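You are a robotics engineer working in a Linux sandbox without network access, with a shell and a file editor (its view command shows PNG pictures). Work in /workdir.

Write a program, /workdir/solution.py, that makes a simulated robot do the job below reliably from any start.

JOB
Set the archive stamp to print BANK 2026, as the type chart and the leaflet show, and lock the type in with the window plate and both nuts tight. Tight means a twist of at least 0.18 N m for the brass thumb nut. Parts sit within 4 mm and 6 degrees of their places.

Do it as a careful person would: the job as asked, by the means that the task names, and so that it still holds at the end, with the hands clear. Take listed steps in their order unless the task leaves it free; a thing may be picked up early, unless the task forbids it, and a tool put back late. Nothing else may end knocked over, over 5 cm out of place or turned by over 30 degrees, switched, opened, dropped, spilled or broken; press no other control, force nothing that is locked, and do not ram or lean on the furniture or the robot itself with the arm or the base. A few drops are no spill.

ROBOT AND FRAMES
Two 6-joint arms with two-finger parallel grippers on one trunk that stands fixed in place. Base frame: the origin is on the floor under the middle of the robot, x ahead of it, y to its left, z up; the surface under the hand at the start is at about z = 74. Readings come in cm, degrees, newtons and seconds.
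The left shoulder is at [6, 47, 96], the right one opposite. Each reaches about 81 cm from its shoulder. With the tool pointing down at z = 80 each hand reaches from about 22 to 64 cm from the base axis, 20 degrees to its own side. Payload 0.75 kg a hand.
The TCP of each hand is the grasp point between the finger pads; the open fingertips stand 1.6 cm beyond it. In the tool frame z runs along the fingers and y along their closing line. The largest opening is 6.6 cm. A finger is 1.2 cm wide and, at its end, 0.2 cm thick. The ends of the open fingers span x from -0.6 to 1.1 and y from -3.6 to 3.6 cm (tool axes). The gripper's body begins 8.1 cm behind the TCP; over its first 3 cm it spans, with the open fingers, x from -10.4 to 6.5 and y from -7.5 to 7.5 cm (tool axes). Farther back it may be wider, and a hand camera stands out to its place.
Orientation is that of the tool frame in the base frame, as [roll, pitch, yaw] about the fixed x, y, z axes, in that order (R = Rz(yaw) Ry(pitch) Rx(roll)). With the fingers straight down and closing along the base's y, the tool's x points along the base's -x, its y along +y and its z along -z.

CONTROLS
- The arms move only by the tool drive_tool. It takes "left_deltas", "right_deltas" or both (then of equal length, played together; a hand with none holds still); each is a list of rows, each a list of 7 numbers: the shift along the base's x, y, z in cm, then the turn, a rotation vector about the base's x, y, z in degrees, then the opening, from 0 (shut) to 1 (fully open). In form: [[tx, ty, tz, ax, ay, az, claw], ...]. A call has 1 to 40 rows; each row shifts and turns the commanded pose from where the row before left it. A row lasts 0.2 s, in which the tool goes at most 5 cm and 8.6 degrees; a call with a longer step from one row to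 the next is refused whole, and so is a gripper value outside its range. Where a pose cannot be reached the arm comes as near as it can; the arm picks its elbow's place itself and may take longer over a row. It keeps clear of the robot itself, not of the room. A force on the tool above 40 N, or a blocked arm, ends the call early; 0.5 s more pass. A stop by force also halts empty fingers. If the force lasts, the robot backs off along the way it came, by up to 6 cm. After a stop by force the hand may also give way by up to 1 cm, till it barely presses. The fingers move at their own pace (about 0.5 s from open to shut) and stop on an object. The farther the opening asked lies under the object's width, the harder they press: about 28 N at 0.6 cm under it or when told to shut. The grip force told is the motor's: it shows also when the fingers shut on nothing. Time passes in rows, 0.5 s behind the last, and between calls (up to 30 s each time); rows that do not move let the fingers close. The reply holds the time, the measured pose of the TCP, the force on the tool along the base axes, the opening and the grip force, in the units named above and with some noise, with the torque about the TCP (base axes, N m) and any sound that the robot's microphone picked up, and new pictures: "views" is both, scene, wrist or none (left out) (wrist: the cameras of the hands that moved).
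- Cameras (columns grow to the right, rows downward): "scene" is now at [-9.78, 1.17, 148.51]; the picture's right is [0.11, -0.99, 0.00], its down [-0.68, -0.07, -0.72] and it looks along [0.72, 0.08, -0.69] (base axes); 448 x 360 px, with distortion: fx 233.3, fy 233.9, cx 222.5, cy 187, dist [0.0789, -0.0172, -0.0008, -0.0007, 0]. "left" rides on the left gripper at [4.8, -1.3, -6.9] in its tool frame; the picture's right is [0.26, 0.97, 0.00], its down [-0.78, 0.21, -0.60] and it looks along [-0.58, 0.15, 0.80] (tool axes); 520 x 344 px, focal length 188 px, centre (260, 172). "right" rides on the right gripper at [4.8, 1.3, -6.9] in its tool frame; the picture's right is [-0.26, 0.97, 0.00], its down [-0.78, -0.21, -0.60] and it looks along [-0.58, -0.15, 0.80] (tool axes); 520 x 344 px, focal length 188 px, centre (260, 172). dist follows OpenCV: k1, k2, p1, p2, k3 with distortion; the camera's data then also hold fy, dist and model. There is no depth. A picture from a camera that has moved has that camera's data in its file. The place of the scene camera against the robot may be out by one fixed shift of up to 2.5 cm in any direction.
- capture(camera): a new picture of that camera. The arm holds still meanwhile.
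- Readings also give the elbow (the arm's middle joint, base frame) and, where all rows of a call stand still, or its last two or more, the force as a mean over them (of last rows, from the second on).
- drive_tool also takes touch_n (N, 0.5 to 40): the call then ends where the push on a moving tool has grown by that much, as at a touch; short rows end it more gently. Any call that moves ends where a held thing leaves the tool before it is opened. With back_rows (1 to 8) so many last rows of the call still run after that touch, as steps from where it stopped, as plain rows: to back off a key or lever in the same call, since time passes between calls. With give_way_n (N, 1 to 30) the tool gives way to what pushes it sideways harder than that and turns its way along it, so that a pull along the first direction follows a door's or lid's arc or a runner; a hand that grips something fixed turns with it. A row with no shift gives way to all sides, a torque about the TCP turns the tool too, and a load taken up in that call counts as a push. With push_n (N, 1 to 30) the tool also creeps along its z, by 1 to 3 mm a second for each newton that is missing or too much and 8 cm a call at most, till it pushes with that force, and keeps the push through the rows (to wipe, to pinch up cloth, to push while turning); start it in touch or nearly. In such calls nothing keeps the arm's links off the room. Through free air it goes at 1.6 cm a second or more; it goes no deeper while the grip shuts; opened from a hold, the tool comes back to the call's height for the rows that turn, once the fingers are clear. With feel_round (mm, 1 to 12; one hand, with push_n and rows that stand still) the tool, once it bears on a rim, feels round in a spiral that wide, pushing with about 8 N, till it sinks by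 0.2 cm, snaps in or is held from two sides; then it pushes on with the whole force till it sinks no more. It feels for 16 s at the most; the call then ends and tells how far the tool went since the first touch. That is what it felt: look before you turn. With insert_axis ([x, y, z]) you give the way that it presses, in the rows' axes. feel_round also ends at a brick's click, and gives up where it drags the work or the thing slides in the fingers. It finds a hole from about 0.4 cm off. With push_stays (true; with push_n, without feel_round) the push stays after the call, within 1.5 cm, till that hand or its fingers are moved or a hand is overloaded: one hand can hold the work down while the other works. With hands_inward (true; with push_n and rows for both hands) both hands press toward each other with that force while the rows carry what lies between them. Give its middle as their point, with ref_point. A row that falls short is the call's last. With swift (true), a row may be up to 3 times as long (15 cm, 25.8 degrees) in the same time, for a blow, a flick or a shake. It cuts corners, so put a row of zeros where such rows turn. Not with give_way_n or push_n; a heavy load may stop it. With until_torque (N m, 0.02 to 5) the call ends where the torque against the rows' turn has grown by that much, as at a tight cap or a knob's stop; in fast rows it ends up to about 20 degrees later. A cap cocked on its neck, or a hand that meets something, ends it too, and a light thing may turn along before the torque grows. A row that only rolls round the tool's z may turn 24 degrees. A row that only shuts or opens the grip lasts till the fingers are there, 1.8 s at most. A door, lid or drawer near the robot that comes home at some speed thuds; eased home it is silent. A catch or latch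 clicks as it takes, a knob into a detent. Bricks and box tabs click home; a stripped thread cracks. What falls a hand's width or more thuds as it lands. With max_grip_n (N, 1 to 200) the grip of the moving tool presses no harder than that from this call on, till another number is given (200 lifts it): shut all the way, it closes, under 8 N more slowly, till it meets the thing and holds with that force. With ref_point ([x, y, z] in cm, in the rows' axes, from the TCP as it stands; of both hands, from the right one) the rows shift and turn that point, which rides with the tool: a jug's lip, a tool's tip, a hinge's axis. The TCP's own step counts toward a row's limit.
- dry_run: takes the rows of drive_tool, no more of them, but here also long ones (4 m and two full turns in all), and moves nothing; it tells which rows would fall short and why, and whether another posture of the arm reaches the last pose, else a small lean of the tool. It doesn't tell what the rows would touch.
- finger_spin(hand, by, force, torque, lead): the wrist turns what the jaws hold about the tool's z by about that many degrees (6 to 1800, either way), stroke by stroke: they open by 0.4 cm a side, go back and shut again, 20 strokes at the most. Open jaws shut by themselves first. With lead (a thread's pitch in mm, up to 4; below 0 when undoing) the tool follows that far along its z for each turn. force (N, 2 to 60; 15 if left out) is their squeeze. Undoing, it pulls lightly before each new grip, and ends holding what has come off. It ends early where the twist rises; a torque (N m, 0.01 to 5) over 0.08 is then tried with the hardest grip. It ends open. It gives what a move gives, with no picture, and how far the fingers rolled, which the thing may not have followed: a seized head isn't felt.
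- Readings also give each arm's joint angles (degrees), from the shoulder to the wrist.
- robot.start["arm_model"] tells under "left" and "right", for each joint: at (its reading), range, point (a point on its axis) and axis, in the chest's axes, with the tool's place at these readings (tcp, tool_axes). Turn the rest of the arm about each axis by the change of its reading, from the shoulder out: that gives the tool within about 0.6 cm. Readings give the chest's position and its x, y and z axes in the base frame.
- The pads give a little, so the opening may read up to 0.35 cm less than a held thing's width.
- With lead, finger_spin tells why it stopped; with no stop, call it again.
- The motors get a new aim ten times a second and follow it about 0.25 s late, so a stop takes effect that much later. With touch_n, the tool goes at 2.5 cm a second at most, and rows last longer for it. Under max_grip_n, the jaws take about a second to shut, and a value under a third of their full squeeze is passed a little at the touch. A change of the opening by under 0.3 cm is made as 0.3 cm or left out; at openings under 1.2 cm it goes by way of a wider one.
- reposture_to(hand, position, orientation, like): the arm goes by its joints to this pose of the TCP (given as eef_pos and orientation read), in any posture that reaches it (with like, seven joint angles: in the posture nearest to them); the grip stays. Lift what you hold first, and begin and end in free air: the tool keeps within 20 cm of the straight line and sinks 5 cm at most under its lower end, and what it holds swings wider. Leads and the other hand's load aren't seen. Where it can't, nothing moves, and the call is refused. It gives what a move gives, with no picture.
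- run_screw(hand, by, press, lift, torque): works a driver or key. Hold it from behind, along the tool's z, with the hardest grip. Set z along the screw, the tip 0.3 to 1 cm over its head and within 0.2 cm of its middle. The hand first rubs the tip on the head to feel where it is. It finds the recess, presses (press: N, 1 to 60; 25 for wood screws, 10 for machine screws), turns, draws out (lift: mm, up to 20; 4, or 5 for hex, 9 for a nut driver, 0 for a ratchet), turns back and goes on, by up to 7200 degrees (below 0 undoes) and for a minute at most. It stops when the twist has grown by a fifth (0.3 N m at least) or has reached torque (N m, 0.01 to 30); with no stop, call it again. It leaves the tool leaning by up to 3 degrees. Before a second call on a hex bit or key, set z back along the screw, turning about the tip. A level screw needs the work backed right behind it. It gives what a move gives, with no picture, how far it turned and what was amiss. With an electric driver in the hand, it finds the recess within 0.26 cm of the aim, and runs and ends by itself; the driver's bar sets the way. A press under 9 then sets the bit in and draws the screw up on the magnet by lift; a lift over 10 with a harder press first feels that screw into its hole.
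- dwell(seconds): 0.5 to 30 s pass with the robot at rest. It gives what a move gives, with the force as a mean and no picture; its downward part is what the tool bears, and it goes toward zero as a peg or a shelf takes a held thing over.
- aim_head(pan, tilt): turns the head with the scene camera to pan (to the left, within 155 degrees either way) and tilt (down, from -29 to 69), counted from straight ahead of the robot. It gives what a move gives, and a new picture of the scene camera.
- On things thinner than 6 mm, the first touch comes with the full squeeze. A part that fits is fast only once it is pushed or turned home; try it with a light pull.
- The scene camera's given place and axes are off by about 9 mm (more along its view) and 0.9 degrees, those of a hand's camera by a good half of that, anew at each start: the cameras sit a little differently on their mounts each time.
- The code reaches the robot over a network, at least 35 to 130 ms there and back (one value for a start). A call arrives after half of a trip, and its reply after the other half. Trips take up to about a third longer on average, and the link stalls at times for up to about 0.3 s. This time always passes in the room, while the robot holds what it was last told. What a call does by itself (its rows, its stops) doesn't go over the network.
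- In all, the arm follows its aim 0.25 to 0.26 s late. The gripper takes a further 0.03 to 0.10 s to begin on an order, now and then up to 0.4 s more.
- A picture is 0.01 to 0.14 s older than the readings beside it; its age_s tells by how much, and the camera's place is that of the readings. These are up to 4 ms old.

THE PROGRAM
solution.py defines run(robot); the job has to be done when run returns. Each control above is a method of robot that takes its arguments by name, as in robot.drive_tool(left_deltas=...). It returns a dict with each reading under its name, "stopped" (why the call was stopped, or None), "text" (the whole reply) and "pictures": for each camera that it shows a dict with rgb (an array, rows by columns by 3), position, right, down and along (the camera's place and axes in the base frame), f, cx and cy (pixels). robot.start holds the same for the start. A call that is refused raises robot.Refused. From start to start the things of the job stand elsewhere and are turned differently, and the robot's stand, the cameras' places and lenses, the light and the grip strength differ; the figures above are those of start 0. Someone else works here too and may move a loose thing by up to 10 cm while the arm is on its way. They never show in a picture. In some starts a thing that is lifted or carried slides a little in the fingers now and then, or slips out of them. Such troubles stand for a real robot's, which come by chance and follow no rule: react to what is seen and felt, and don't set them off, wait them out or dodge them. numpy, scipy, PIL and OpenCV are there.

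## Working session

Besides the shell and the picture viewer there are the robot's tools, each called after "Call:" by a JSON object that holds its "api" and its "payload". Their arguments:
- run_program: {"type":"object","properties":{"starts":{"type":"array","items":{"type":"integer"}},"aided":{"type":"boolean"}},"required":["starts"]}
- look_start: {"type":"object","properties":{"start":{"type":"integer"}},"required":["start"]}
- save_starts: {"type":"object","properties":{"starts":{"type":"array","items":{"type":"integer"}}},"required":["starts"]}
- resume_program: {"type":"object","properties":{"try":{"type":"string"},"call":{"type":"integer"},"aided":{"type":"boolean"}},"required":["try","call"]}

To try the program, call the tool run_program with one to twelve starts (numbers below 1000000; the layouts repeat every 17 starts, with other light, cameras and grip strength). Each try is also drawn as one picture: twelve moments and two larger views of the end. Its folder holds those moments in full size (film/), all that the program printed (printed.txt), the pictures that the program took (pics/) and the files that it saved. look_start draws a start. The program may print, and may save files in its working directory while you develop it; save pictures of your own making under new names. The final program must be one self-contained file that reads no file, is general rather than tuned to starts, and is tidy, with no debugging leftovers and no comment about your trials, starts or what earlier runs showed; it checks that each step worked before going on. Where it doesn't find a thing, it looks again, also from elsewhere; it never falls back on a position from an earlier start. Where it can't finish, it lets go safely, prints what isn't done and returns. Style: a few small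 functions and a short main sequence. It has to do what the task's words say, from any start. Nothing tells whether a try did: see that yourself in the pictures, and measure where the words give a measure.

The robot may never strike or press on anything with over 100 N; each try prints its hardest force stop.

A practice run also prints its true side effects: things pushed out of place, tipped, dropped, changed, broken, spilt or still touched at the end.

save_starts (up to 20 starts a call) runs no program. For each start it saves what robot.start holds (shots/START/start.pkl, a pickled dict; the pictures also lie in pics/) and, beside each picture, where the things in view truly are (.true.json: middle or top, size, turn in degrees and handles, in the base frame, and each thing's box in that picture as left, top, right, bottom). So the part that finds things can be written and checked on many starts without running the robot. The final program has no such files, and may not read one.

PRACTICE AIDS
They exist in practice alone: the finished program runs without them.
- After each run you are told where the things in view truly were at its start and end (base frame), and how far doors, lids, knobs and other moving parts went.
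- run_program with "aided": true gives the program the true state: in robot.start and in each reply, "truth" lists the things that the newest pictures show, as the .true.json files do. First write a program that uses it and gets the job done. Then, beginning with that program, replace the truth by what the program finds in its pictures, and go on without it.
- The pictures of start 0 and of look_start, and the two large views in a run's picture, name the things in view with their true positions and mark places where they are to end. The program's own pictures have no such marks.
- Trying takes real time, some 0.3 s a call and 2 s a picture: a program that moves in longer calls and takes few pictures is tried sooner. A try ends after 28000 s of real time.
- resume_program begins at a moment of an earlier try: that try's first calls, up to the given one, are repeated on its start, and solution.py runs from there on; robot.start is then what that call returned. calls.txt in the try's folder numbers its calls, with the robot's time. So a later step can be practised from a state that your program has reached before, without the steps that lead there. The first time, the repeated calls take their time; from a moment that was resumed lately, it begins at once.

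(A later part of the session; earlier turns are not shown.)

```bash
cd /workdir && cat src/c_vision.py src/c_where.py
```

```text
# ---------------------------------------------------------------- seeing: draw a model, compare it with the picture

CHANNELS = np.float32([[.2, .2, .2], [1, 0, -1], [.5, -1, .5]]).T  # brightness and two colour differences


def blur(image, sigma):
    return cv2.GaussianBlur(image, (0, 0), sigma)


def grow(image, size):
    return cv2.dilate(image.astype(np.float32), np.ones((size, size)))


def in_front(corners, near=1.5):
    """The part of a polygon that lies before the lens."""
    kept = []
    for a, b in zip(np.roll(corners, 1, 0), corners):
        if (a[2] < near) != (b[2] < near):
            kept.append(a + (b - a) * (near - a[2]) / (b[2] - a[2]))
        if b[2] >= near:
            kept.append(b)
    return np.reshape(kept, (-1, 3))


def inside(corners, width, height):
    """Mask of the pixels whose middles lie in a polygon."""
    following, rows = np.roll(corners, 1, 0), np.arange(height)[:, None]
    row, edge = np.nonzero((corners[:, 1] <= rows) != (following[:, 1] <= rows))
    a, b = corners[edge], following[edge]
    column = a[:, 0] + (row - a[:, 1]) * (b[:, 0] - a[:, 0]) / (b[:, 1] - a[:, 1])
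    cuts = np.sort(row * width + np.clip(np.ceil(column), 0, width).astype(int))
    return np.repeat(np.arange(len(cuts) + 1) % 2 == 1, np.diff(np.r_[0, cuts, width * height])).reshape(height, width)


class View:
    """A picture, the mask of its usable pixels, and the pose and lens (f, cx, cy) of its camera."""

    def __init__(self, rgb, valid, pose, lens):
        self.rgb, self.valid, self.pose, self.lens = rgb, valid, pose, np.array(lens)
        self.size = np.array(valid.shape[::-1])

    def pixel(self, points):
        local = apply(inv(self.pose), points)
        return local[..., :2] / np.maximum(local[..., 2:], .5) * self.lens[0] + self.lens[1:]

    def ray(self, u, v):
        f, cx, cy = self.lens
        return np.stack([(u - cx) / f, (v - cy) / f, np.ones_like(u)], -1)

    def rays(self):
        return self.ray(*np.indices(self.valid.shape)[::-1])

    def sample(self, points):
        """The colours at a grid of points, and which of them are usable."""
        pixels = np.float32(self.pixel(points))
        rgb, valid = (cv2.remap(np.float32(a), pixels, None, cv2.INTER_LINEAR) for a in (self.rgb, self.valid))
        return rgb, valid > .99

    def shows(self, points):
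        """The share of the points that fall on usable pixels."""
        return self.sample(points[None])[1].mean()

    def crop(self, points, step):
        """The surroundings of the points, shrunk by the factor step."""
        pixels = self.pixel(points)
        low = np.clip(pixels.min(0) - 7 * step, 0, self.size - 4 * step).astype(int)
        size = np.maximum((np.minimum(pixels.max(0) + 7 * step, self.size) - low) // step, 4).astype(int)
        part = np.s_[low[1]:low[1] + size[1] * step, low[0]:low[0] + size[0] * step]
        rgb, valid = (cv2.resize(np.float32(a[part]), size, interpolation=cv2.INTER_AREA) for a in (self.rgb, self.valid))
        return View(rgb, valid > .99, self.pose, (self.lens + np.r_[0, .5 - low]) / step - (0, .5, .5))

    def overhead(self, middle, half, scale):
        """The square round a point, as if the camera looked straight down; scale is in pixels per cm."""
        pose, side = frame(self.pose[:3, 3], turn((180, 0, 0))), 2 * int(half * scale) + 1
        x, y, depth = apply(inv(pose), middle) * scale
        top = View(None, np.zeros((side, side)), pose, (depth, side // 2 - x, side // 2 - y))
        top.rgb, top.valid = self.sample(apply(pose, top.rays() * depth / scale))
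        return top

    def draw(self, bodies, zoom):
        """For each pixel of the zoomed picture, the number of the face there (0: none) and its inverse depth."""
        size, (f, cx, cy) = self.size * zoom, (self.lens + (0, .5, .5)) * zoom - (0, .5, .5)
        faces, nearness = np.zeros(size[::-1], np.int32), np.zeros(size[::-1], np.float32)
        across, down = np.float32((np.arange(size[0]) - cx) / f), np.float32((np.arange(size[1]) - cy) / f)
        number = 1
        for model, pose in bodies:
            local = inv(self.pose) @ pose
            points, normals = apply(local, model.points), model.normals @ local[:3, :3].T
            offsets = (normals * points[model.starts[:-1]]).sum(1)
            for i in np.flatnonzero(offsets < -.02):
                corners = points[model.starts[i]:model.starts[i + 1]]
                corners = corners if corners[:, 2].min() > 1.5 else in_front(corners)
                if len(corners) < 3:
                    continue
                pixels = corners[:, :2] / corners[:, 2:] * f + (cx, cy)
                (u0, v0), (u1, v1) = np.clip([pixels.min(0), pixels.max(0) + 2], 0, size).astype(int)
                if u0 < u1 and v0 < v1:
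                    a, b, c = np.float32(normals[i] / offsets[i])
                    near = np.minimum(a * across[u0:u1] + (b * down[v0:v1, None] + c), np.float32(1 / corners[:, 2].min()))
                    hit = inside(pixels - (u0, v0), u1 - u0, v1 - v0) & (near > nearness[v0:v1, u0:u1])
                    np.copyto(nearness[v0:v1, u0:u1], near, where=hit)
                    faces[v0:v1, u0:u1][hit] = number + i
            number += len(offsets)
        return faces, nearness

    def paint(self, faces, colours):
        return blur(cv2.resize(colours[faces], self.size, interpolation=cv2.INTER_AREA), .7)

    def detail(self, rgb):
        """Edges and fine marks, without the slow changes of light and shadow."""
        weight = np.float32(self.valid)
        fine, coarse = (blur(rgb * weight[..., None], s) / (blur(weight, s)[..., None] + 1e-3) for s in (.7, 2.5))
        return (fine - coarse) @ CHANNELS * weight[..., None]


def palette(bodies):
    return np.concatenate([np.float32([TABLE])] + [model.colours for model, _ in bodies])


def compare(view, bodies, colours, recolour):
    """How well the first body matches the view, and the normal equations for a step of its pose."""
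    model, pose = bodies[0]
    faces, nearness = view.draw(bodies, 3)
    middles, nearness = faces[1::3, 1::3], nearness[1::3, 1::3]
    if recolour:
        miss, numbers = (view.rgb - view.paint(faces, colours))[view.valid], middles[view.valid]
        sums = np.stack([np.bincount(numbers, channel, len(colours)) for channel in miss.T], 1)
        colours += (sums + 3 * (palette(bodies) - colours)) / (np.bincount(numbers, minlength=len(colours)) + 3)[:, None]
    drawn, seen = view.detail(view.paint(faces, colours)), view.detail(view.rgb)
    own = (middles > 0) & (middles <= len(model.colours))
    near, blocked = grow(nearness * own, 5), grow(nearness * ~own, 7)
    across, down = (cv2.Scharr(drawn, -1, *order, scale=1 / 32) for order in ((1, 0), (0, 1)))
    used = (blocked < near * 1.02) & (grow(~view.valid, 3) == 0) & ((across ** 2 + down ** 2 + drawn ** 2).sum(2) > 1)
    allowed = 20 + (.5 if recolour else 3) * blur((drawn ** 2).sum(2), 1.5)
    weight = 1 / (1 + blur(((seen - drawn) ** 2).sum(2), 1) / allowed)[used] / 400
    across, down, near, seen, drawn = across[used], down[used], near[used], seen[used], drawn[used]
    rays, local = view.ray(*np.nonzero(used)[::-1]), inv(view.pose) @ pose
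    shifts = np.stack([-across, -down, across * rays[:, :1] + down * rays[:, 1:2]], 2) @ local[:3, :3]
    shifts *= view.lens[0] * near[:, None, None]
    turns = np.radians(np.cross(apply(inv(local), rays / near[:, None])[:, None], shifts))
    slopes = np.concatenate([shifts, turns], 2).reshape(-1, 6)
    weighted = slopes.T * np.repeat(weight, 3)
    score = (seen * drawn).sum() / np.sqrt(((seen ** 2).sum() + 500) * ((drawn ** 2).sum() + 500))
    return score, weighted @ slopes, weighted @ (seen - drawn).ravel()


def fit(view, model, guess, slack, others=(), steps=(2, 1), start=None, recolour=True):
    """The score and pose of the best match near the guess; slack is how far that may be off, in the model's axes."""
    pose, prior = guess if start is None else start, np.diag(np.power(slack, -2.))
    for step in steps:
        part, colours = view.crop(apply(pose, model.points), step), palette([(model, pose), *others])
        for count in range(8):
            score, curvature, slope = compare(part, [(model, pose), *others], colours, recolour and step <= 2)
            change = np.linalg.solve(curvature + prior, slope + prior @ gap(np.eye(4), inv(pose) @ guess))
            pose = pose @ moved(np.eye(4), change)
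            if count and change @ curvature @ change < .3:
                break
    return score, pose


def search(view, parts, guesses, reach, scale):
    """Slide each guess over the table to its best match. Returns the scores and poses, the best first."""
    points = np.concatenate([apply(guesses[0] @ offset, model.points) for model, offset in parts])
    middle = (points.min(0) + points.max(0)) / 2
    half = norm(points - middle, axis=1).max() + 4 / scale
    stamp, area = view.overhead(middle, half, scale), view.overhead(middle, half + reach, scale)
    stamp.valid[:], seen, found = True, area.detail(area.rgb), []
    for guess in guesses:
        bodies = [(model, guess @ offset) for model, offset in parts]
        faces = stamp.draw(bodies, 2)[0]
        drawn = stamp.detail(stamp.paint(faces, palette(bodies)))
        energy = cv2.matchTemplate((seen ** 2).sum(2), grow(faces[::2, ::2] > 0, 5), cv2.TM_CCORR)
        scores = cv2.matchTemplate(seen, drawn, cv2.TM_CCORR) / np.sqrt((energy + .1 * (drawn ** 2).sum()) * (drawn ** 2).sum())
        _, score, _, place = cv2.minMaxLoc(scores)
        x, y = (np.array(place) - len(scores) // 2) / scale
        found.append((score, at(x, -y) @ guess))
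    return sorted(found, key=lambda match: -match[0])


def hand_view(picture, pose):
    """The view of a hand's camera, with the colours scaled so that the table has its usual one."""
    rgb = np.float32(picture['rgb'])
    table = np.median(rgb[(rgb[..., 2] > 1.1 * rgb[..., 0]) & (rgb[..., 2] > 50)], 0)
    lens = picture['f'], picture['cx'] - .5, picture['cy'] - .5
    return View(rgb * np.float32(TABLE / table), np.ones(rgb.shape[:2], bool), pose, lens)


def told_camera(picture):
    axes = Rotation.from_matrix(np.c_[picture['right'], picture['down'], picture['along']])
    return frame(picture['position'], axes.as_matrix())


def true_mount(picture, told_mount, width):
    """Where a camera sits on its tool, judged by where it shows the fingertips."""
    view = hand_view(picture, told_mount)
    light = view.rgb.max(2, keepdims=True)
    dark = np.percentile(light, 25)
    view.rgb = np.float32(BLACK + np.clip((light - dark - 8) / (100 - dark), 0, 1) * np.subtract(TABLE, BLACK))
    pixels, fingers = np.indices(view.valid.shape)[::-1].transpose(1, 2, 0), at(.06, .07, .21)
    for steps, radius in (((8, 4), 90), ((4, 2), 65), ((2, 1), 55)):
        tips = view.pixel(apply(fingers, [(0, -width / 2, 1.6), (0, width / 2, 1.6)]))
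        view.valid = norm(pixels[:, :, None] - tips, axis=3).min(2) < radius
        _, fingers = fit(view, Model(finger_faces(width)), fingers, (.6, .6, .6, .1, .1, .1), steps=steps, recolour=False)
    return inv(fingers) @ view.pose


# ---------------------------------------------------------------- finding the things on the table

MIDDLE = np.array([45, 10, TABLE_Z + 1.5])  # of the part of the table that the hands can reach
LOOSE = (1.5, 1.5, .4, 2, 2, 15)  # how far a thing's guessed pose may be off


class Thing:
    def __init__(self, name, pose, score=0.):
        self.name, self.pose, self.score, self.model = name, pose, score, MODELS[name]

    @property
    def body(self):
        return self.model, self.pose

    @property
    def points(self):
        return apply(self.pose, self.model.points)

    def distance(self, places):
        """From places on the table to the thing's outline."""
        local = apply(inv(self.pose), places)[..., :2]
        return norm(np.maximum(abs(local) - abs(self.model.points[:, :2]).max(0), 0), axis=-1)

    def blocks(self, points, margin=.3):
        """Whether a point lies within the outline of what stands higher than it."""
        local, own = apply(inv(self.pose), points)[:, None], self.model.points
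        beyond = (own[:, 2:] > local[..., 2:] - margin) & (abs(own[:, :2]) > abs(local[..., :2]) - margin)
        return beyond.any(1).all(1).any()


def mosaic(views):
    """One view of the table from far above; each place comes from the camera that stood most nearly over it."""
    total, weights = 0, 1e-6
    for view in views:
        top = view.overhead(MIDDLE, 55, 4)
        weight = (top.valid * blur(np.float32(top.valid), 2) ** 8 / norm(top.rays(), axis=2) ** 10)[..., None]
        total, weights = total + top.rgb * weight, weights + weight
    return View(np.float32(total / weights), weights[..., 0] > 1e-4, at(*MIDDLE + (0, 0, 1000), roll=180), (4000, 220, 220))


def spots(top):
    """Small patches in the mosaic that are less blue than the table round them: their places, and the likely kind."""
    red, green, blue = np.where(top.valid[..., None], top.rgb, np.float32(TABLE)).transpose(2, 0, 1)
    warmth = (red - blue) / (red + blue + 20)
    ground = cv2.morphologyEx(warmth, cv2.MORPH_OPEN, np.ones((23, 23)))
    peaks, places = blur(warmth - ground, 2.5), apply(top.pose, top.rays() * 1000)
    for v, u in zip(*np.nonzero((peaks == grow(peaks, 13)) & (peaks > .03) & (ground < -.07) & (places[..., 0] < 76))):
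        r, g, b = (channel[v - 3:v + 4, u - 3:u + 4].mean() for channel in (red, green, blue))
        yield places[v, u], 'spacer' if peaks[v, u] < .17 else 'nut' if g - b > .4 * (r - b) else 'type'


def read_face(view, pose):
    """The glyph that best matches the face of a type, and how well."""
    x, y = np.mgrid[-1.1:1.11:.1, -.9:.91:.1]
    face = view.sample(apply(pose, np.dstack([x, y, np.full_like(x, 2.6)])))[0][..., 1]
    signs = {name: blur(np.float32(glyph_picture(name)), 8)[10:191:10, 30:171:10] for name in STROKES}
    return max((cv2.matchTemplate(face, sign, cv2.TM_CCOEFF_NORMED).max(), name) for name, sign in signs.items())


def recognise(view, kind, place, others=()):
    """The type, spacer or nut that best explains the view near a place."""
    yaws = {'type': range(0, 360, 15), 'spacer': range(-90, 90, 15), 'nut': [0]}[kind]
    found = []
    for _, pose in search(view, [(MODELS[kind], at())], [at(*place[:2], TABLE_Z, yaw) for yaw in yaws], 1.5, 7)[:3]:
        _, pose = fit(view, MODELS[kind], pose, LOOSE, others, steps=(1,))
        legible, name = read_face(view, pose) if kind == 'type' else (1, kind)
        score, pose = fit(view, MODELS[name], pose, LOOSE, others, steps=(1,), recolour=False)
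        found.append(Thing(name, pose, score * legible * view.shows(apply(pose, MODELS[name].points)) ** .5))
    return max(found, key=lambda thing: thing.score)


def find_things(views):
    top, things = mosaic(views), []
    for name, parts in (('block', [(MODELS['block'], at())]), ('plate', [(MODELS['plate'], at(z=REST_HEIGHT)), (MODELS['rest'], at())])):
        score, pose = search(top, parts, [at(*MIDDLE[:2], TABLE_Z, yaw) for yaw in range(-90, 90, 3)], 35, 3)[0]
        things.append(Thing(name, pose @ parts[0][1], score))
        top.valid &= things[-1].distance(apply(top.pose, top.rays() * 1000)) > (0 if name == 'block' else 1.5)
    for place, kind in spots(top):
        hull = apply(at(*place[:2], TABLE_Z), np.r_[ring(2, 0), ring(1.5, 2.6)])
        nearest = sorted(views, key=lambda view: norm(view.pose[:3, 3] - place) / (view.shows(hull) ** 3 + .01))
        things.append(max((recognise(view, kind, place) for view in nearest[:2]), key=lambda thing: thing.score))
    return things
```

```bash
cd /workdir && cat src/d_arm.py src/e_bench.py
```

```text
# ---------------------------------------------------------------- the arms

TRAVEL_Z = TABLE_Z + 11  # at this height of the TCP, hand and load pass over everything


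class Arm:
    """One arm with its camera. Its joints are soft and stick, so each is led by its sag and by its friction."""

    def __init__(self, robot, side):
        self.robot, self.side = robot, side
        model, picture = robot.start['arm_model'][side], robot.start['pictures'][side]
        shoulder, elbow, wrist = np.array(model['point'])[[1, 3, 5]]
        self.shoulder = shoulder + robot.start['chest position']
        self.links = norm([elbow - shoulder, wrist - elbow, model['tcp'] - wrist], axis=1)
        self.sag, self.friction = np.array([0, -1.2, -.5, 0, 0, 0]), np.array([.1, 1.1, .45, .15, .18, .5])
        self.error = np.zeros(6)  # from the pose that is read to the pose that the camera shows
        self.load, self.hold = None, None  # the thing in the fingers, and its pose in the tool frame
        self.note(robot.start)
        self.opening = min(self.width, 6.6)
        self.told_mount = inv(self.reading) @ told_camera(picture)
        self.mount = true_mount(picture, self.told_mount, self.width)
        self.aim(self.reading)

    def note(self, reply):
        self.reply, self.width = reply, reply[self.side + '_width']
        self.reading = at(*reply[self.side + '_eef_pos'], *reply[self.side + '_orientation'][::-1])

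    @property
    def pose(self):
        return moved(self.reading, self.error)

    def look(self):
        picture = self.robot.capture(camera=self.side)['pictures'][self.side]
        self.reading = told_camera(picture) @ inv(self.told_mount)
        view = hand_view(picture, self.pose @ self.mount)
        fingers = np.zeros(view.valid.shape, np.uint8)
        for hull in finger_hulls(self.width):
            cv2.fillConvexPoly(fingers, cv2.convexHull(np.int32(view.pixel(apply(self.pose, hull)).round())), 1)
        view.valid = grow(fingers, 5) == 0
        return view

    def align(self, view, seen, true):
        """Correct the poses of the hand and its view, so that what was seen at one pose lies at the other."""
        self.error = gap(self.reading, true @ inv(seen) @ self.pose)
        view.pose = self.pose @ self.mount

    def stretch(self, pose):
        return norm(apply(pose, (0, 0, -self.links[2])) - self.shoulder)

    def joints(self, pose):
        upper, fore, hand = self.links
        x, y, z = apply(pose, (0, 0, -hand)) - self.shoulder
        span = np.clip(self.stretch(pose), 5, upper + fore - .1)
        yaw, slope = np.degrees([np.arctan2(y, x), np.arctan2(-z, np.hypot(x, y))])
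        rise, fall = (np.degrees(np.arccos((a * a + span * span - b * b) / (2 * a * span)))
                      for a, b in ((upper, fore), (fore, upper)))
        wrist = inv(at(yaw=yaw, pitch=slope + fall)) @ pose @ at(pitch=-90)
        return np.r_[yaw, slope - rise, rise + fall, Rotation.from_matrix(wrist[:3, :3]).as_euler('XYX', degrees=True)]

    def tool(self, q):
        upper, fore, hand = self.links
        return (at(*self.shoulder, q[0], q[1]) @ at(upper, pitch=q[2]) @ at(fore, roll=q[3])
                @ at(pitch=q[4], roll=q[5]) @ at(hand, pitch=90))

    def reaches(self, pose, limit=59.3):
        pose = moved(pose, -self.error)
        if not 18 < self.stretch(pose) < limit:
            return False
        swivel, bend, roll = self.joints(pose)[3:]
        return abs(swivel) < 110 and 22 < bend < 108 and abs(roll) < 160

    def aim(self, command):
        """Give the commanded pose outright, so that later steps count from a known one."""
        angles = Rotation.from_matrix(command[:3, :3]).as_euler('xyz', degrees=True)
        self.command = command
        self.note(self.robot.reposture_to(hand=self.side, position=list(command[:3, 3]), orientation=list(angles),
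                                          like=self.reply[self.side + '_joint angles']))

    def send(self, commands, **options):
        rows = []
        for command in commands:
            step = gap(self.command, command)
            count = int(max(norm(step[:3]) / 4.8, norm(step[3:]) / 8.4)) + 1
            rows += [[*step / count, self.opening / 6.6]] * count
            self.command = command
        for first in range(0, len(rows), 40):
            self.note(self.robot.drive_tool(**{self.side + '_deltas': rows[first:first + 40]}, **options))
            if self.reply['stopped']:
                reason = self.reply['stopped']
                self.aim(self.reading)
                raise Trouble(reason)

    def glide(self, *goals, pace=3.):
        """Go through the goals on straight lines. Returns the last joint angles and the side each was led from."""
        q = self.joints(self.reading)
        side = np.clip((self.joints(self.command) - q - self.sag) / self.friction, -1, 1)
        commands = []
        for goal in goals:
            first, goal = q, moved(goal, -self.error)
            start, last = self.tool(first), self.joints(goal)
            count = 3 + int(max(norm(goal[:3, 3] - start[:3, 3]) / pace, abs(last - first)[3:].max() / 7) * 1.3)
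            for share in (1 - np.cos(np.linspace(0, np.pi, count + 1)[1:])) / 2:
                way = self.tool(first + share * (last - first))
                way[:3, 3] = start[:3, 3] + share * (goal[:3, 3] - start[:3, 3])
                before, q = q, self.joints(way)
                side = np.clip(side + (q - before) / .08, -1, 1)
                commands.append(self.tool(q + self.sag + side * self.friction))
        self.send(commands)
        return q, side

    def move(self, *goals, within=.3, tries=4):
        """Go through free air, and correct till the hand is that near to the last goal."""
        learnt = self.sag, self.friction
        for count in range(tries):
            before = self.joints(self.reading)
            q, side = self.glide(*goals)
            short = np.clip(q - self.joints(self.reading), -1, 1)
            far = abs(q - before).max() > 8
            self.sag = np.clip(self.sag + short * (.8 if far else .45), -4, 4)
            self.friction = np.clip(self.friction + short * side * (.03 if far else .1), (.08, .8, .3, .1, .1, .1), 1.6)
            goals = goals[-1:]
            miss = norm(gap(self.pose, goals[0]) * (1, 1, .5, .1, .1, .1))
            if miss < within:
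                return
            if count and miss > within + 1:
                self.sag, self.friction = learnt
                self.relax()
                raise Trouble(f'the {self.side} hand is held back')

    def press(self, depth):
        """Bear straight down on what the tool touches, as hard as if it were aimed that much deeper."""
        q, reach = self.joints(self.command), norm((self.command[:3, 3] - self.shoulder)[:2])
        levers = np.array([0, reach, reach - self.links[0] * np.cos(np.radians(q[1])), 0, 0, 0])
        self.send([self.tool(q + np.degrees(share * depth * levers / (levers @ levers))) for share in (.3, .6, 1, 1)])

    def sway(self, shifts):
        """Lead the TCP through level shifts from its aim by the wrist alone, which sticks least; a press stays on."""
        wrist = apply(self.command, (0, 0, -self.links[2]))
        swings = [np.degrees(np.cross(self.command[:3, 2], (x, y, 0)) / self.links[2]) for x, y in shifts]
        self.send([frame(wrist, turn(swing) @ self.command[:3, :3]) @ at(z=self.links[2]) for swing in swings])

    def lift(self, height):
        """Rise or sink a little by the shoulder alone, and leave that joint free of any urge to go on."""
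        angle = -np.degrees(height / norm((self.command[:3, 3] - self.shoulder)[:2]))
        q, lead = self.joints(self.command), np.array([0, np.sign(angle) * self.friction[1], 0, 0, 0, 0])
        step = np.array([0, angle, 0, 0, -angle, 0])
        self.send([self.tool(q + step * a + lead * b) for a, b in ((0, .6), (.3, 1), (.7, 1), (1, 1), (1, 1), (1, 1), (1, 0))])

    def hop(self, shift):
        """Rise by the shoulder alone, and come down again that far aside to press as before."""
        rise = np.array([0, -2 * self.friction[1] - 1.3, 0, 0, 0, 0])
        self.send([self.tool(self.joints(self.command) + rise * share) for share in (.5, 1, 1)])
        self.sway([shift])
        self.send([self.tool(self.joints(self.command) - rise * share) for share in (.3, .55, .7, .8, .9, 1, 1)])

    def travel(self, goal, within=.6):
        """Go up, over and down."""
        corners = [raised(pose, TRAVEL_Z - pose[2, 3]) for pose in (self.pose, goal) if pose[2, 3] < TRAVEL_Z - .5]
        self.move(*corners, goal, within=within)

    def park(self):
        place = at(self.shoulder[0] + 26, self.shoulder[1], TRAVEL_Z + 6) @ DOWN
        if norm(gap(self.pose, place)[:3]) > 5:
            self.travel(place, within=5)

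    def roll(self, to, pace=23., **options):
        """Turn the last joint to that angle, or till a given torque. Returns the angle reached."""
        command, angle = self.command, to - self.joints(self.command)[5]
        count = int(abs(angle) / pace) + 1
        rows = [[0, 0, 0, *command[:3, 2] * angle / count, self.opening / 6.6]] * count
        self.note(self.robot.drive_tool(**{self.side + '_deltas': rows}, **options))
        self.command = command @ at(yaw=angle)
        if self.reply['stopped']:
            self.aim(command @ at(yaw=self.joints(self.reading)[5] - self.joints(command)[5]))
        return self.joints(self.reading)[5]

    def relax(self):
        """Stop pressing on anything."""
        self.send([self.tool(self.joints(self.reading) + self.sag)] * 2)

    def grip(self, opening):
        self.opening = opening
        self.send([self.command] * 3)


# ---------------------------------------------------------------- keeping track of the things

SEEN = .45  # the least score of a match that counts


def upright(pose, z):
    return at(*pose[:2, 3], z, heading(pose))


def viewpoint(arm, x, y, height):
    """The most nearly upright pose of the hand from which its camera sees that place on the table."""
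    bearing = np.degrees(np.arctan2(y - arm.shoulder[1], x - arm.shoulder[0]))
    poses = [at(x, y, TABLE_Z, bearing, -tilt) @ at(yaw=-bearing) @ at(2, 0, height) @ DOWN for tilt in range(0, 45, 3)]
    return next((pose for pose in poses if arm.reaches(pose, 58.5)), poses[-1])


class Bench:
    """Both arms, the block with the parts that are mounted on it, and the loose things."""

    def __init__(self, robot):
        self.left, self.right = Arm(robot, 'left'), Arm(robot, 'right')
        self.arms = self.left, self.right
        self.block, self.mounted, self.loose, self.surveys = None, [], [], 0

    def use(self, arm):
        (self.right if arm is self.left else self.left).park()
        return arm

    def mount(self, name, pose):
        """From now on, count a part at this pose in the block's frame as a piece of the block."""
        self.mounted.append(name)
        self.block.model = Model(self.block.model.faces + placed(MODELS[name].faces, pose))

    def survey(self):
        """Look over the whole table, each time from other places."""
        aside, views = (0, 3, -3)[self.surveys % 3], []
        self.surveys += 1
        for arm, lanes in ((self.right, (-3, -22)), (self.left, (41, 18))):
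            self.use(arm)
            for y, way in zip(lanes, (1, -1)):
                for x in (25, 34, 43, 52, 61)[::way]:
                    arm.travel(viewpoint(arm, x - abs(aside), y + aside, 14 + aside / 2), within=1.5)
                    views.append(arm.look())
        block, *things = find_things(views)
        self.loose = [thing for thing in things if thing.score > (.25 if thing.name == 'plate' else SEEN)]
        for thing in self.loose:
            thing.pose = upright(thing.pose, TABLE_Z + REST_HEIGHT * (thing.name == 'plate'))
        if self.block is None:
            self.measure_block(block)

    def measure_block(self, block):
        self.left.travel(viewpoint(self.left, *block.pose[:2, 3], 14))
        view = self.left.look()
        _, pose = search(view, [(block.model, at())], [block.pose @ at(yaw=yaw) for yaw in range(-8, 9, 2)], 3, 4)[0]
        score, pose = fit(view, block.model, pose, (1, 1, 1, 2, 2, 3), steps=(4, 2, 1))
        if score < SEEN:
            raise Trouble('the stamp block was not found')
        self.block = Thing('block', upright(pose, TABLE_Z))
        self.left.align(view, pose, self.block.pose)

    def sight_block(self, arm, steps=(2, 1)):
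        """Take a picture, and correct the hand's pose by the block in it."""
        view = arm.look()
        others = [(arm.load.model, arm.pose @ arm.hold)] if arm.load else []
        score, pose = fit(view, self.block.model, self.block.pose, (.6, .6, .6, .3, .3, 1), others, steps)
        if score < SEEN:
            raise Trouble('the stamp block is not in sight')
        arm.align(view, pose, self.block.pose)
        return view

    def sight_load(self, arm, view=None):
        """Measure how the thing sits in the fingers."""
        view, thing = view or arm.look(), arm.load
        across = abs(arm.hold[1, :3])
        slack = np.r_[.3 - .25 * across, .3 + 3 * across]
        score, pose = fit(view, thing.model, arm.pose @ arm.hold, slack, [self.block.body], (4, 2, 1))
        if score < (.25 if thing.name == 'spacer' else SEEN) or arm.width < .5:  # the spacer has few marks
            raise Trouble(f'{thing.name} is not in the fingers as it should be')
        arm.hold = inv(arm.pose) @ pose

    def sight(self, arm, thing, anew=False):
        """Take a picture of a loose thing; correct its place, and the height and lean of the hand."""
        view, z = arm.look(), thing.pose[2, 3]
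        if anew and thing.name != 'plate':
            match = recognise(view, 'type' if thing.name in STROKES else thing.name, thing.pose[:3, 3])
            if match.name != thing.name or match.score < SEEN:
                raise Trouble(f'{thing.name} is no longer where it was')
            thing.pose = upright(match.pose, z)
        others = [(MODELS['rest'], raised(thing.pose, -REST_HEIGHT))] if thing.name == 'plate' else []
        score, pose = fit(view, thing.model, thing.pose, (1, 1, .4, 1.5, 1.5, 6), others, (8, 4, 2, 1) if others and anew else (2, 1))
        if score < SEEN:
            raise Trouble(f'{thing.name} is no longer where it was')
        thing.pose = upright(pose, z)
        arm.align(view, pose, thing.pose)

    def find(self, name, arm):
        matches = [thing for thing in self.loose if thing.name == name]
        if not matches:
            raise Trouble(f'{name} was not found')
        return min(matches, key=lambda thing: -thing.score if name == 'spacer' else norm(thing.pose[:3, 3] - arm.shoulder))
```

```bash
cd /workdir && cat src/f_handle.py src/g_job.py
```

```text
# ---------------------------------------------------------------- taking things and putting them down

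def grip_pose(name, yaw, tilt=0):
    """A pose of the tool, in the frame of the thing, that holds it. At yaw 0 the fingers close along its y."""
    pad_height = {'nut': .95, 'plate': .3, 'spacer': 1.75}.get(name, 1.9)
    off_centre = 2.5 * (name == 'plate')  # so that the camera sees an end of the window from above
    return at(z=pad_height, yaw=yaw) @ at(-off_centre, pitch=tilt) @ at(.1, 0, 1) @ DOWN


def span(thing, grip):
    """How wide the thing is between the fingers."""
    if thing.name in WIDTH:
        return 2.2 if abs(grip[0, 1]) > .7 else WIDTH[thing.name]
    return 2.6 if thing.name == 'nut' else 4.6


def hand_outline(opening):
    """Points on the outside of the fingers, the gripper's body and the camera, in the tool frame."""
    edges = [((x0, s * (opening / 2 + .3), 1.6), (x1, s * (opening / 2 + 1.8), -3))
             for s in (-1, 1) for x0, x1 in ((-.3, -1.2), (.75, 2))]
    edges += [((x, -7.5, -8.1), (x, 7.5, -8.1)) for x in (-10.4, -5, 2, 6.5)] + [((7.5, -3.5, -6), (7.5, 3.5, -6))]
    return np.concatenate([np.linspace(a, b, 10) for a, b in edges])


def is_free(bench, thing, pose, opening):
    """Whether the hand at that pose keeps clear of the table and of all other things."""
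    points = apply(pose, hand_outline(opening))
    others = [other for other in (bench.block, *bench.loose) if other is not thing]
    return points[:, 2].min() > TABLE_Z and not any(other.blocks(points) for other in others)


def can_take(bench, arm, thing, pose, grip):
    tool = pose @ grip
    return (arm.reaches(tool) and arm.reaches(tool @ at(z=-7), 60) and arm.reaches(raised(tool, 6), 60)
            and is_free(bench, thing, tool, span(thing, grip) + 1.4))


def grasp(arm, thing, tool):
    """Go down to that pose, shut the fingers, which square the thing up between them, and lift it."""
    arm.move(tool @ at(z=-2), tool, within=.15)
    arm.grip(0)
    grip = inv(thing.pose) @ arm.pose
    if not -.5 < arm.width - span(thing, grip) < .25:
        raise Trouble(f'the fingers missed {thing.name}')
    skew = (np.degrees(np.arctan2(grip[1, 1], grip[0, 1])) + 45) % 90 - 45
    arm.load, arm.hold = thing, inv(grip) @ at(yaw=skew)
    arm.hold[1, 3] = 0
    arm.move(raised(arm.pose, 3.5), within=1)


def take(bench, arm, thing, grip):
    def tool():
        """A round thing keeps the heading that the grip was chosen for."""
        return at(*thing.pose[:3, 3], planned if thing.name == 'nut' else heading(thing.pose)) @ grip

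    planned = heading(thing.pose)
    bench.use(arm).opening = min(span(thing, grip) + 1.6, 6.6)
    arm.travel(tool() @ at(z=-7.5))
    bench.sight(arm, thing, anew=True)
    arm.move(tool() @ at(z=-3.5))
    bench.sight(arm, thing)
    bench.loose.remove(thing)
    grasp(arm, thing, tool())


def press_down(arm, pose, depth=.5):
    """Lower the load to a pose and on, till something bears it. Returns how far above the pose it stays."""
    for count in (1, 2, 3):
        arm.glide(raised(pose, -depth * count) @ inv(arm.hold), pace=1)
        above = (arm.pose @ arm.hold)[2, 3] - pose[2, 3]
        if above > .3 - depth * count:
            break
    return above


def let_go(arm, room=1.4):
    arm.relax()
    thing, thing.pose = arm.load, arm.pose @ arm.hold
    arm.load = None
    arm.grip(min(arm.width + room, 6.6))
    arm.move(arm.pose @ at(z=-4), within=1)
    return thing


def put_down(bench, arm, pose):
    arm.travel(raised(pose, 1.5) @ inv(arm.hold), within=.4)
    bench.sight_load(arm)
    press_down(arm, pose)
    thing = let_go(arm, 1.8)
    thing.pose = upright(thing.pose, TABLE_Z)
    bench.loose.append(thing)


def free_poses(bench, thing):
    """Places on the table with room round them, those in front of the block first."""
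    places = np.array([(x, y, TABLE_Z) for x in range(27, 61, 2) for y in range(-31, 50, 2)], float)
    room = np.min([other.distance(places) for other in (bench.block, *bench.loose) if other is not thing], 0)
    places = places[room > 4]
    places = places[np.argsort(norm(places[:, :2] - (33, 1), axis=1))[:25]]
    return [at(*place, yaw) for place in places for yaw in sorted(range(-180, 180, 15), key=abs)]


def put_aside(bench, arm):
    for pose in free_poses(bench, arm.load):
        if can_take(bench, arm, arm.load, pose, inv(arm.hold)):
            return put_down(bench, arm, pose)
    raise Trouble(f'there is no room for {arm.load.name}')


def relay(bench, thing, arm, wanted):
    """Set the thing down at a place from which that arm can take it with one of the wanted grips."""
    def awkwardness(helper, yaw, tilt):
        swivel, _, roll = helper.joints(thing.pose @ grip_pose(thing.name, yaw, tilt))[3:]
        return abs(tilt) + abs((yaw + 45) % 90 - 45) * (thing.name != 'nut') + abs(swivel) / 10 + abs(roll) / 20

    yaws = range(0, 360, 15) if thing.name == 'nut' else [yaw + skew for yaw in range(0, 360, 90) for skew in (-16, -8, 0, 8, 16)]
    ways = [(helper, yaw, tilt) for helper in (bench.right, bench.left) for yaw in yaws for tilt in range(-44, 45, 4)]
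    targets = [pose for pose in free_poses(bench, thing) if any(arm.reaches(pose @ grip, 58.5) for grip in wanted)]
    for helper, yaw, tilt in sorted(ways, key=lambda way: awkwardness(*way)):
        if can_take(bench, helper, thing, thing.pose, grip_pose(thing.name, yaw, tilt)):
            squared = grip_pose(thing.name, yaw if thing.name == 'nut' else round(yaw / 90) * 90, tilt)
            for pose in targets:
                if can_take(bench, helper, thing, pose, squared):
                    take(bench, helper, thing, grip_pose(thing.name, yaw, tilt))
                    return put_down(bench, helper, at(*pose[:3, 3], heading(pose @ squared @ helper.hold)))
    raise Trouble(f'{thing.name} is out of reach')


def fetch(bench, name, arm, yaws):
    """Get the thing upright into that hand, with the tool turned against it by one of the yaws."""
    wanted = [grip_pose(name, yaw) for yaw in yaws]
    if arm.load and (name == 'plate' or any(is_near(inv(arm.hold), grip, .7, .7, .6, 10) for grip in wanted)):
        return
    for holder in bench.arms:
        if holder.load:
            put_aside(bench, holder)
    thing = bench.find(name, arm)
    for _ in range(3):
        for grip in wanted:
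            if can_take(bench, arm, thing, thing.pose, grip):
                return take(bench, arm, thing, at(y=.3 * (name == 'spacer')) @ grip)
        relay(bench, thing, arm, wanted)
    raise Trouble(f'{name} could not be brought into reach')


# ---------------------------------------------------------------- the job

ROW = ('B', 'A', 'N', 'K', 'spacer', '2', '0', '2', '6')  # from the right end of the channel


def hover(bench, arm, pose, height):
    """Bring the load to just over its place on the block, measuring both on the way."""
    arm.travel(raised(pose, height + 2.3) @ inv(arm.hold))
    bench.sight_load(arm, bench.sight_block(arm, (8, 4, 2, 1)))
    arm.move(raised(pose, height) @ inv(arm.hold), within=.15)
    bench.sight_load(arm, bench.sight_block(arm))


def leave_seated(bench, arm, place):
    """Let go of a part and check that it lies at that place on the block; if not, take it up again."""
    seat, grip = bench.block.pose @ place, inv(arm.hold)
    thing = let_go(arm)
    view = bench.sight_block(arm)
    if thing.name == 'plate':
        wrong, slack = [at(z=.6), at(z=1.3), at(z=1.8)], (.2, .3, .3, 2, .3, 1)
    else:
        wrong, slack = [at(x, 0, .35, pitch=pitch) for x in (-.3, .3) for pitch in (-13, 13)], (.2, .3, .2, 2, 2, 2)
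    guesses = [seat, thing.pose] + [seat @ offset for offset in wrong]
    score, thing.pose = max((fit(view, thing.model, guess, slack, [bench.block.body]) for guess in guesses), key=lambda match: match[0])
    print('SET', thing.name, '%.2f' % score, gap(seat, thing.pose))
    if score < SEEN:
        raise Trouble(f'{thing.name} is not to be seen on the block')
    if not is_near(seat, thing.pose, .4, .5, .4, 8):
        grasp(arm, thing, upright(thing.pose, thing.pose[2, 3]) @ grip)
        raise Trouble(f'{thing.name} did not lie in its place')
    bench.mount(thing.name, place)


def set_type(bench, name):
    """Dip the front edge of the foot into the channel, draw it against the wall, straighten up and slide it home."""
    arm, half, depth = bench.left, WIDTH[name] / 2, RIM - FLOOR
    start = sum(WIDTH[other] for other in bench.mounted) - HALF_LENGTH
    aside = min(.4, HALF_LENGTH - start - 2 * half - .2)

    def piece(x, y, z, tilt):
        return bench.block.pose @ at(x - HALF_WIDTH, start + half + y, FLOOR + z, pitch=-tilt, roll=-2) @ at(1.5)

    fetch(bench, name, arm, [-90])
    hover(bench, arm, piece(.4, .5, depth, 10), .6)
    for way in ((.4, aside, depth + .4, 10), (.4, aside, -.25, 10), (-.35, aside, -.25, 10), (-.35, aside, -.25, 0), (0, -.4, -.1, 0)):
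        arm.glide(piece(*way) @ inv(arm.hold), pace=.5)
    above = press_down(arm, piece(0, -.3, 0, 0))
    print('  above %.2f' % above)
    if above > .4:
        raise Trouble(f'{name} does not go into the channel')
    leave_seated(bench, arm, at(0, start + half, FLOOR))


def set_plate(bench):
    """Hook a corner of the window over the end of the row, draw it against the row, level the plate and press it down."""
    arm, top = bench.left, FLOOR + 2.55 - PLATE_SEAT

    def plate(x, y, z, pitch=0, roll=0):
        return bench.block.pose @ at(x - 1.1, y + HALF_LENGTH, PLATE_SEAT + z, 0, pitch, roll) @ at(1.1, -HALF_LENGTH)

    def lead(*ways):
        """Returns where the plate has got to, counted from its seat."""
        for way in ways:
            arm.glide(plate(*way) @ inv(arm.hold), pace=.5)
        print('  plate', np.array(way), gap(plate(0, 0, 0), arm.pose @ arm.hold))
        return gap(plate(0, 0, 0), arm.pose @ arm.hold)

    fetch(bench, 'plate', arm, [-90])
    hover(bench, arm, plate(.35, .3, top, 9, -1.5), .7)
    middle = lead((.35, .3, top - .4, 9, -1.5), (.3, -.55, top - .4, 9, -1.5))[1] + .3  # the window is longer than the row
    lead((.3, middle - .2, top - .4, 9), (-.3, middle - .2, top - .4, 9), (-.3, middle - .1, top - .5))
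    for y in middle + np.array([0, .25, -.25, .5]):
        if lead((-.1, y, top - .4), (-.05, y, .4))[2] < .95:
            break
    for x in (0, -.35, .35):
        if lead((x, y, -.3), (x, y, -.7))[2] < .35:
            return leave_seated(bench, arm, at(z=PLATE_SEAT))
    raise Trouble('the plate does not go down over the type and the studs')


def start_nut(bench, arm, stud):
    """Press a nut onto the end of the stud and turn it in by half a turn."""
    bearing = np.degrees(np.arctan2(*(stud[:3, 3] - arm.shoulder)[1::-1]))
    fetch(bench, 'nut', arm, sorted(range(-180, 180, 15), key=abs))
    tools = [at(*stud[:3, 3], bearing, -tilt) @ at(0, 0, 2, 45) @ DOWN for tilt in np.arange(0, 12, .5)]
    tool = next((tool for tool in tools if arm.reaches(tool, 59.7)), tools[-1])
    pose = frame(stud[:3, 3], (tool @ arm.hold)[:3, :3])
    hover(bench, arm, pose, .7)
    arm.move(frame(raised(stud, .4)[:3, 3] - tool[:3, :3] @ arm.hold[:3, 3], tool[:3, :3]), within=.1)
    arm.glide(raised(arm.pose, -1.6), pace=.5)
    print('  pressed', gap(stud, arm.pose @ arm.hold))
    turned = arm.roll(160, 12, until_torque=.15) + 45
    print('  turned', turned, gap(stud, arm.pose @ arm.hold))
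    nut, nut.pose = arm.load, raised(stud, -.3 - turned / 3600)
    arm.relax()
    arm.load = None
    return nut


def regrip_nut(bench, arm, nut, angle=-160):
    """Open the fingers, turn them back to that angle and shut them round the middle of the nut."""
    arm.grip(3.8)
    arm.roll(angle)
    for _ in range(3):
        view = arm.look()
        score, seen = fit(view, nut.model, nut.pose, (.3, .3, .02, .3, .3, .1), [bench.block.body])
        if score < SEEN:
            raise Trouble('the nut is not on its stud')
        arm.align(view, frame(seen[:3, 3]), frame(nut.pose[:3, 3]))
        goal = frame(nut.pose[:3, 3] - arm.pose[:3, :3] @ (.05, 0, 1.95), arm.pose[:3, :3])
        print('   nut %.2f' % score, gap(nut.pose, seen)[:3], gap(arm.pose, goal)[:3])
        if norm(gap(arm.pose, goal)[:3]) < .16:
            break
        arm.move(goal, within=.1)
    arm.grip(0)
    if not 2.1 < arm.width < 2.8:
        raise Trouble('the fingers missed the nut')


def recover(bench):
    """Raise the hands. Unless one of them still holds its thing, look over the table again."""
    for arm in bench.arms:
        if not arm.load or arm.width < .5:
            arm.load = None
            arm.grip(min(arm.width + 1.4, 6.6))
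        if arm.pose[2, 3] < TRAVEL_Z - 2:
            arm.move(raised(arm.pose, 4), within=1)
    if not any(arm.load for arm in bench.arms):
        bench.survey()


def attempt(bench, step, *details):
    for count in range(5):
        try:
            if count:
                recover(bench)
            return step(bench, *details)
        except Trouble as trouble:
            print(f'Trouble: {trouble}.')
    raise Trouble('no way round it was found')
```

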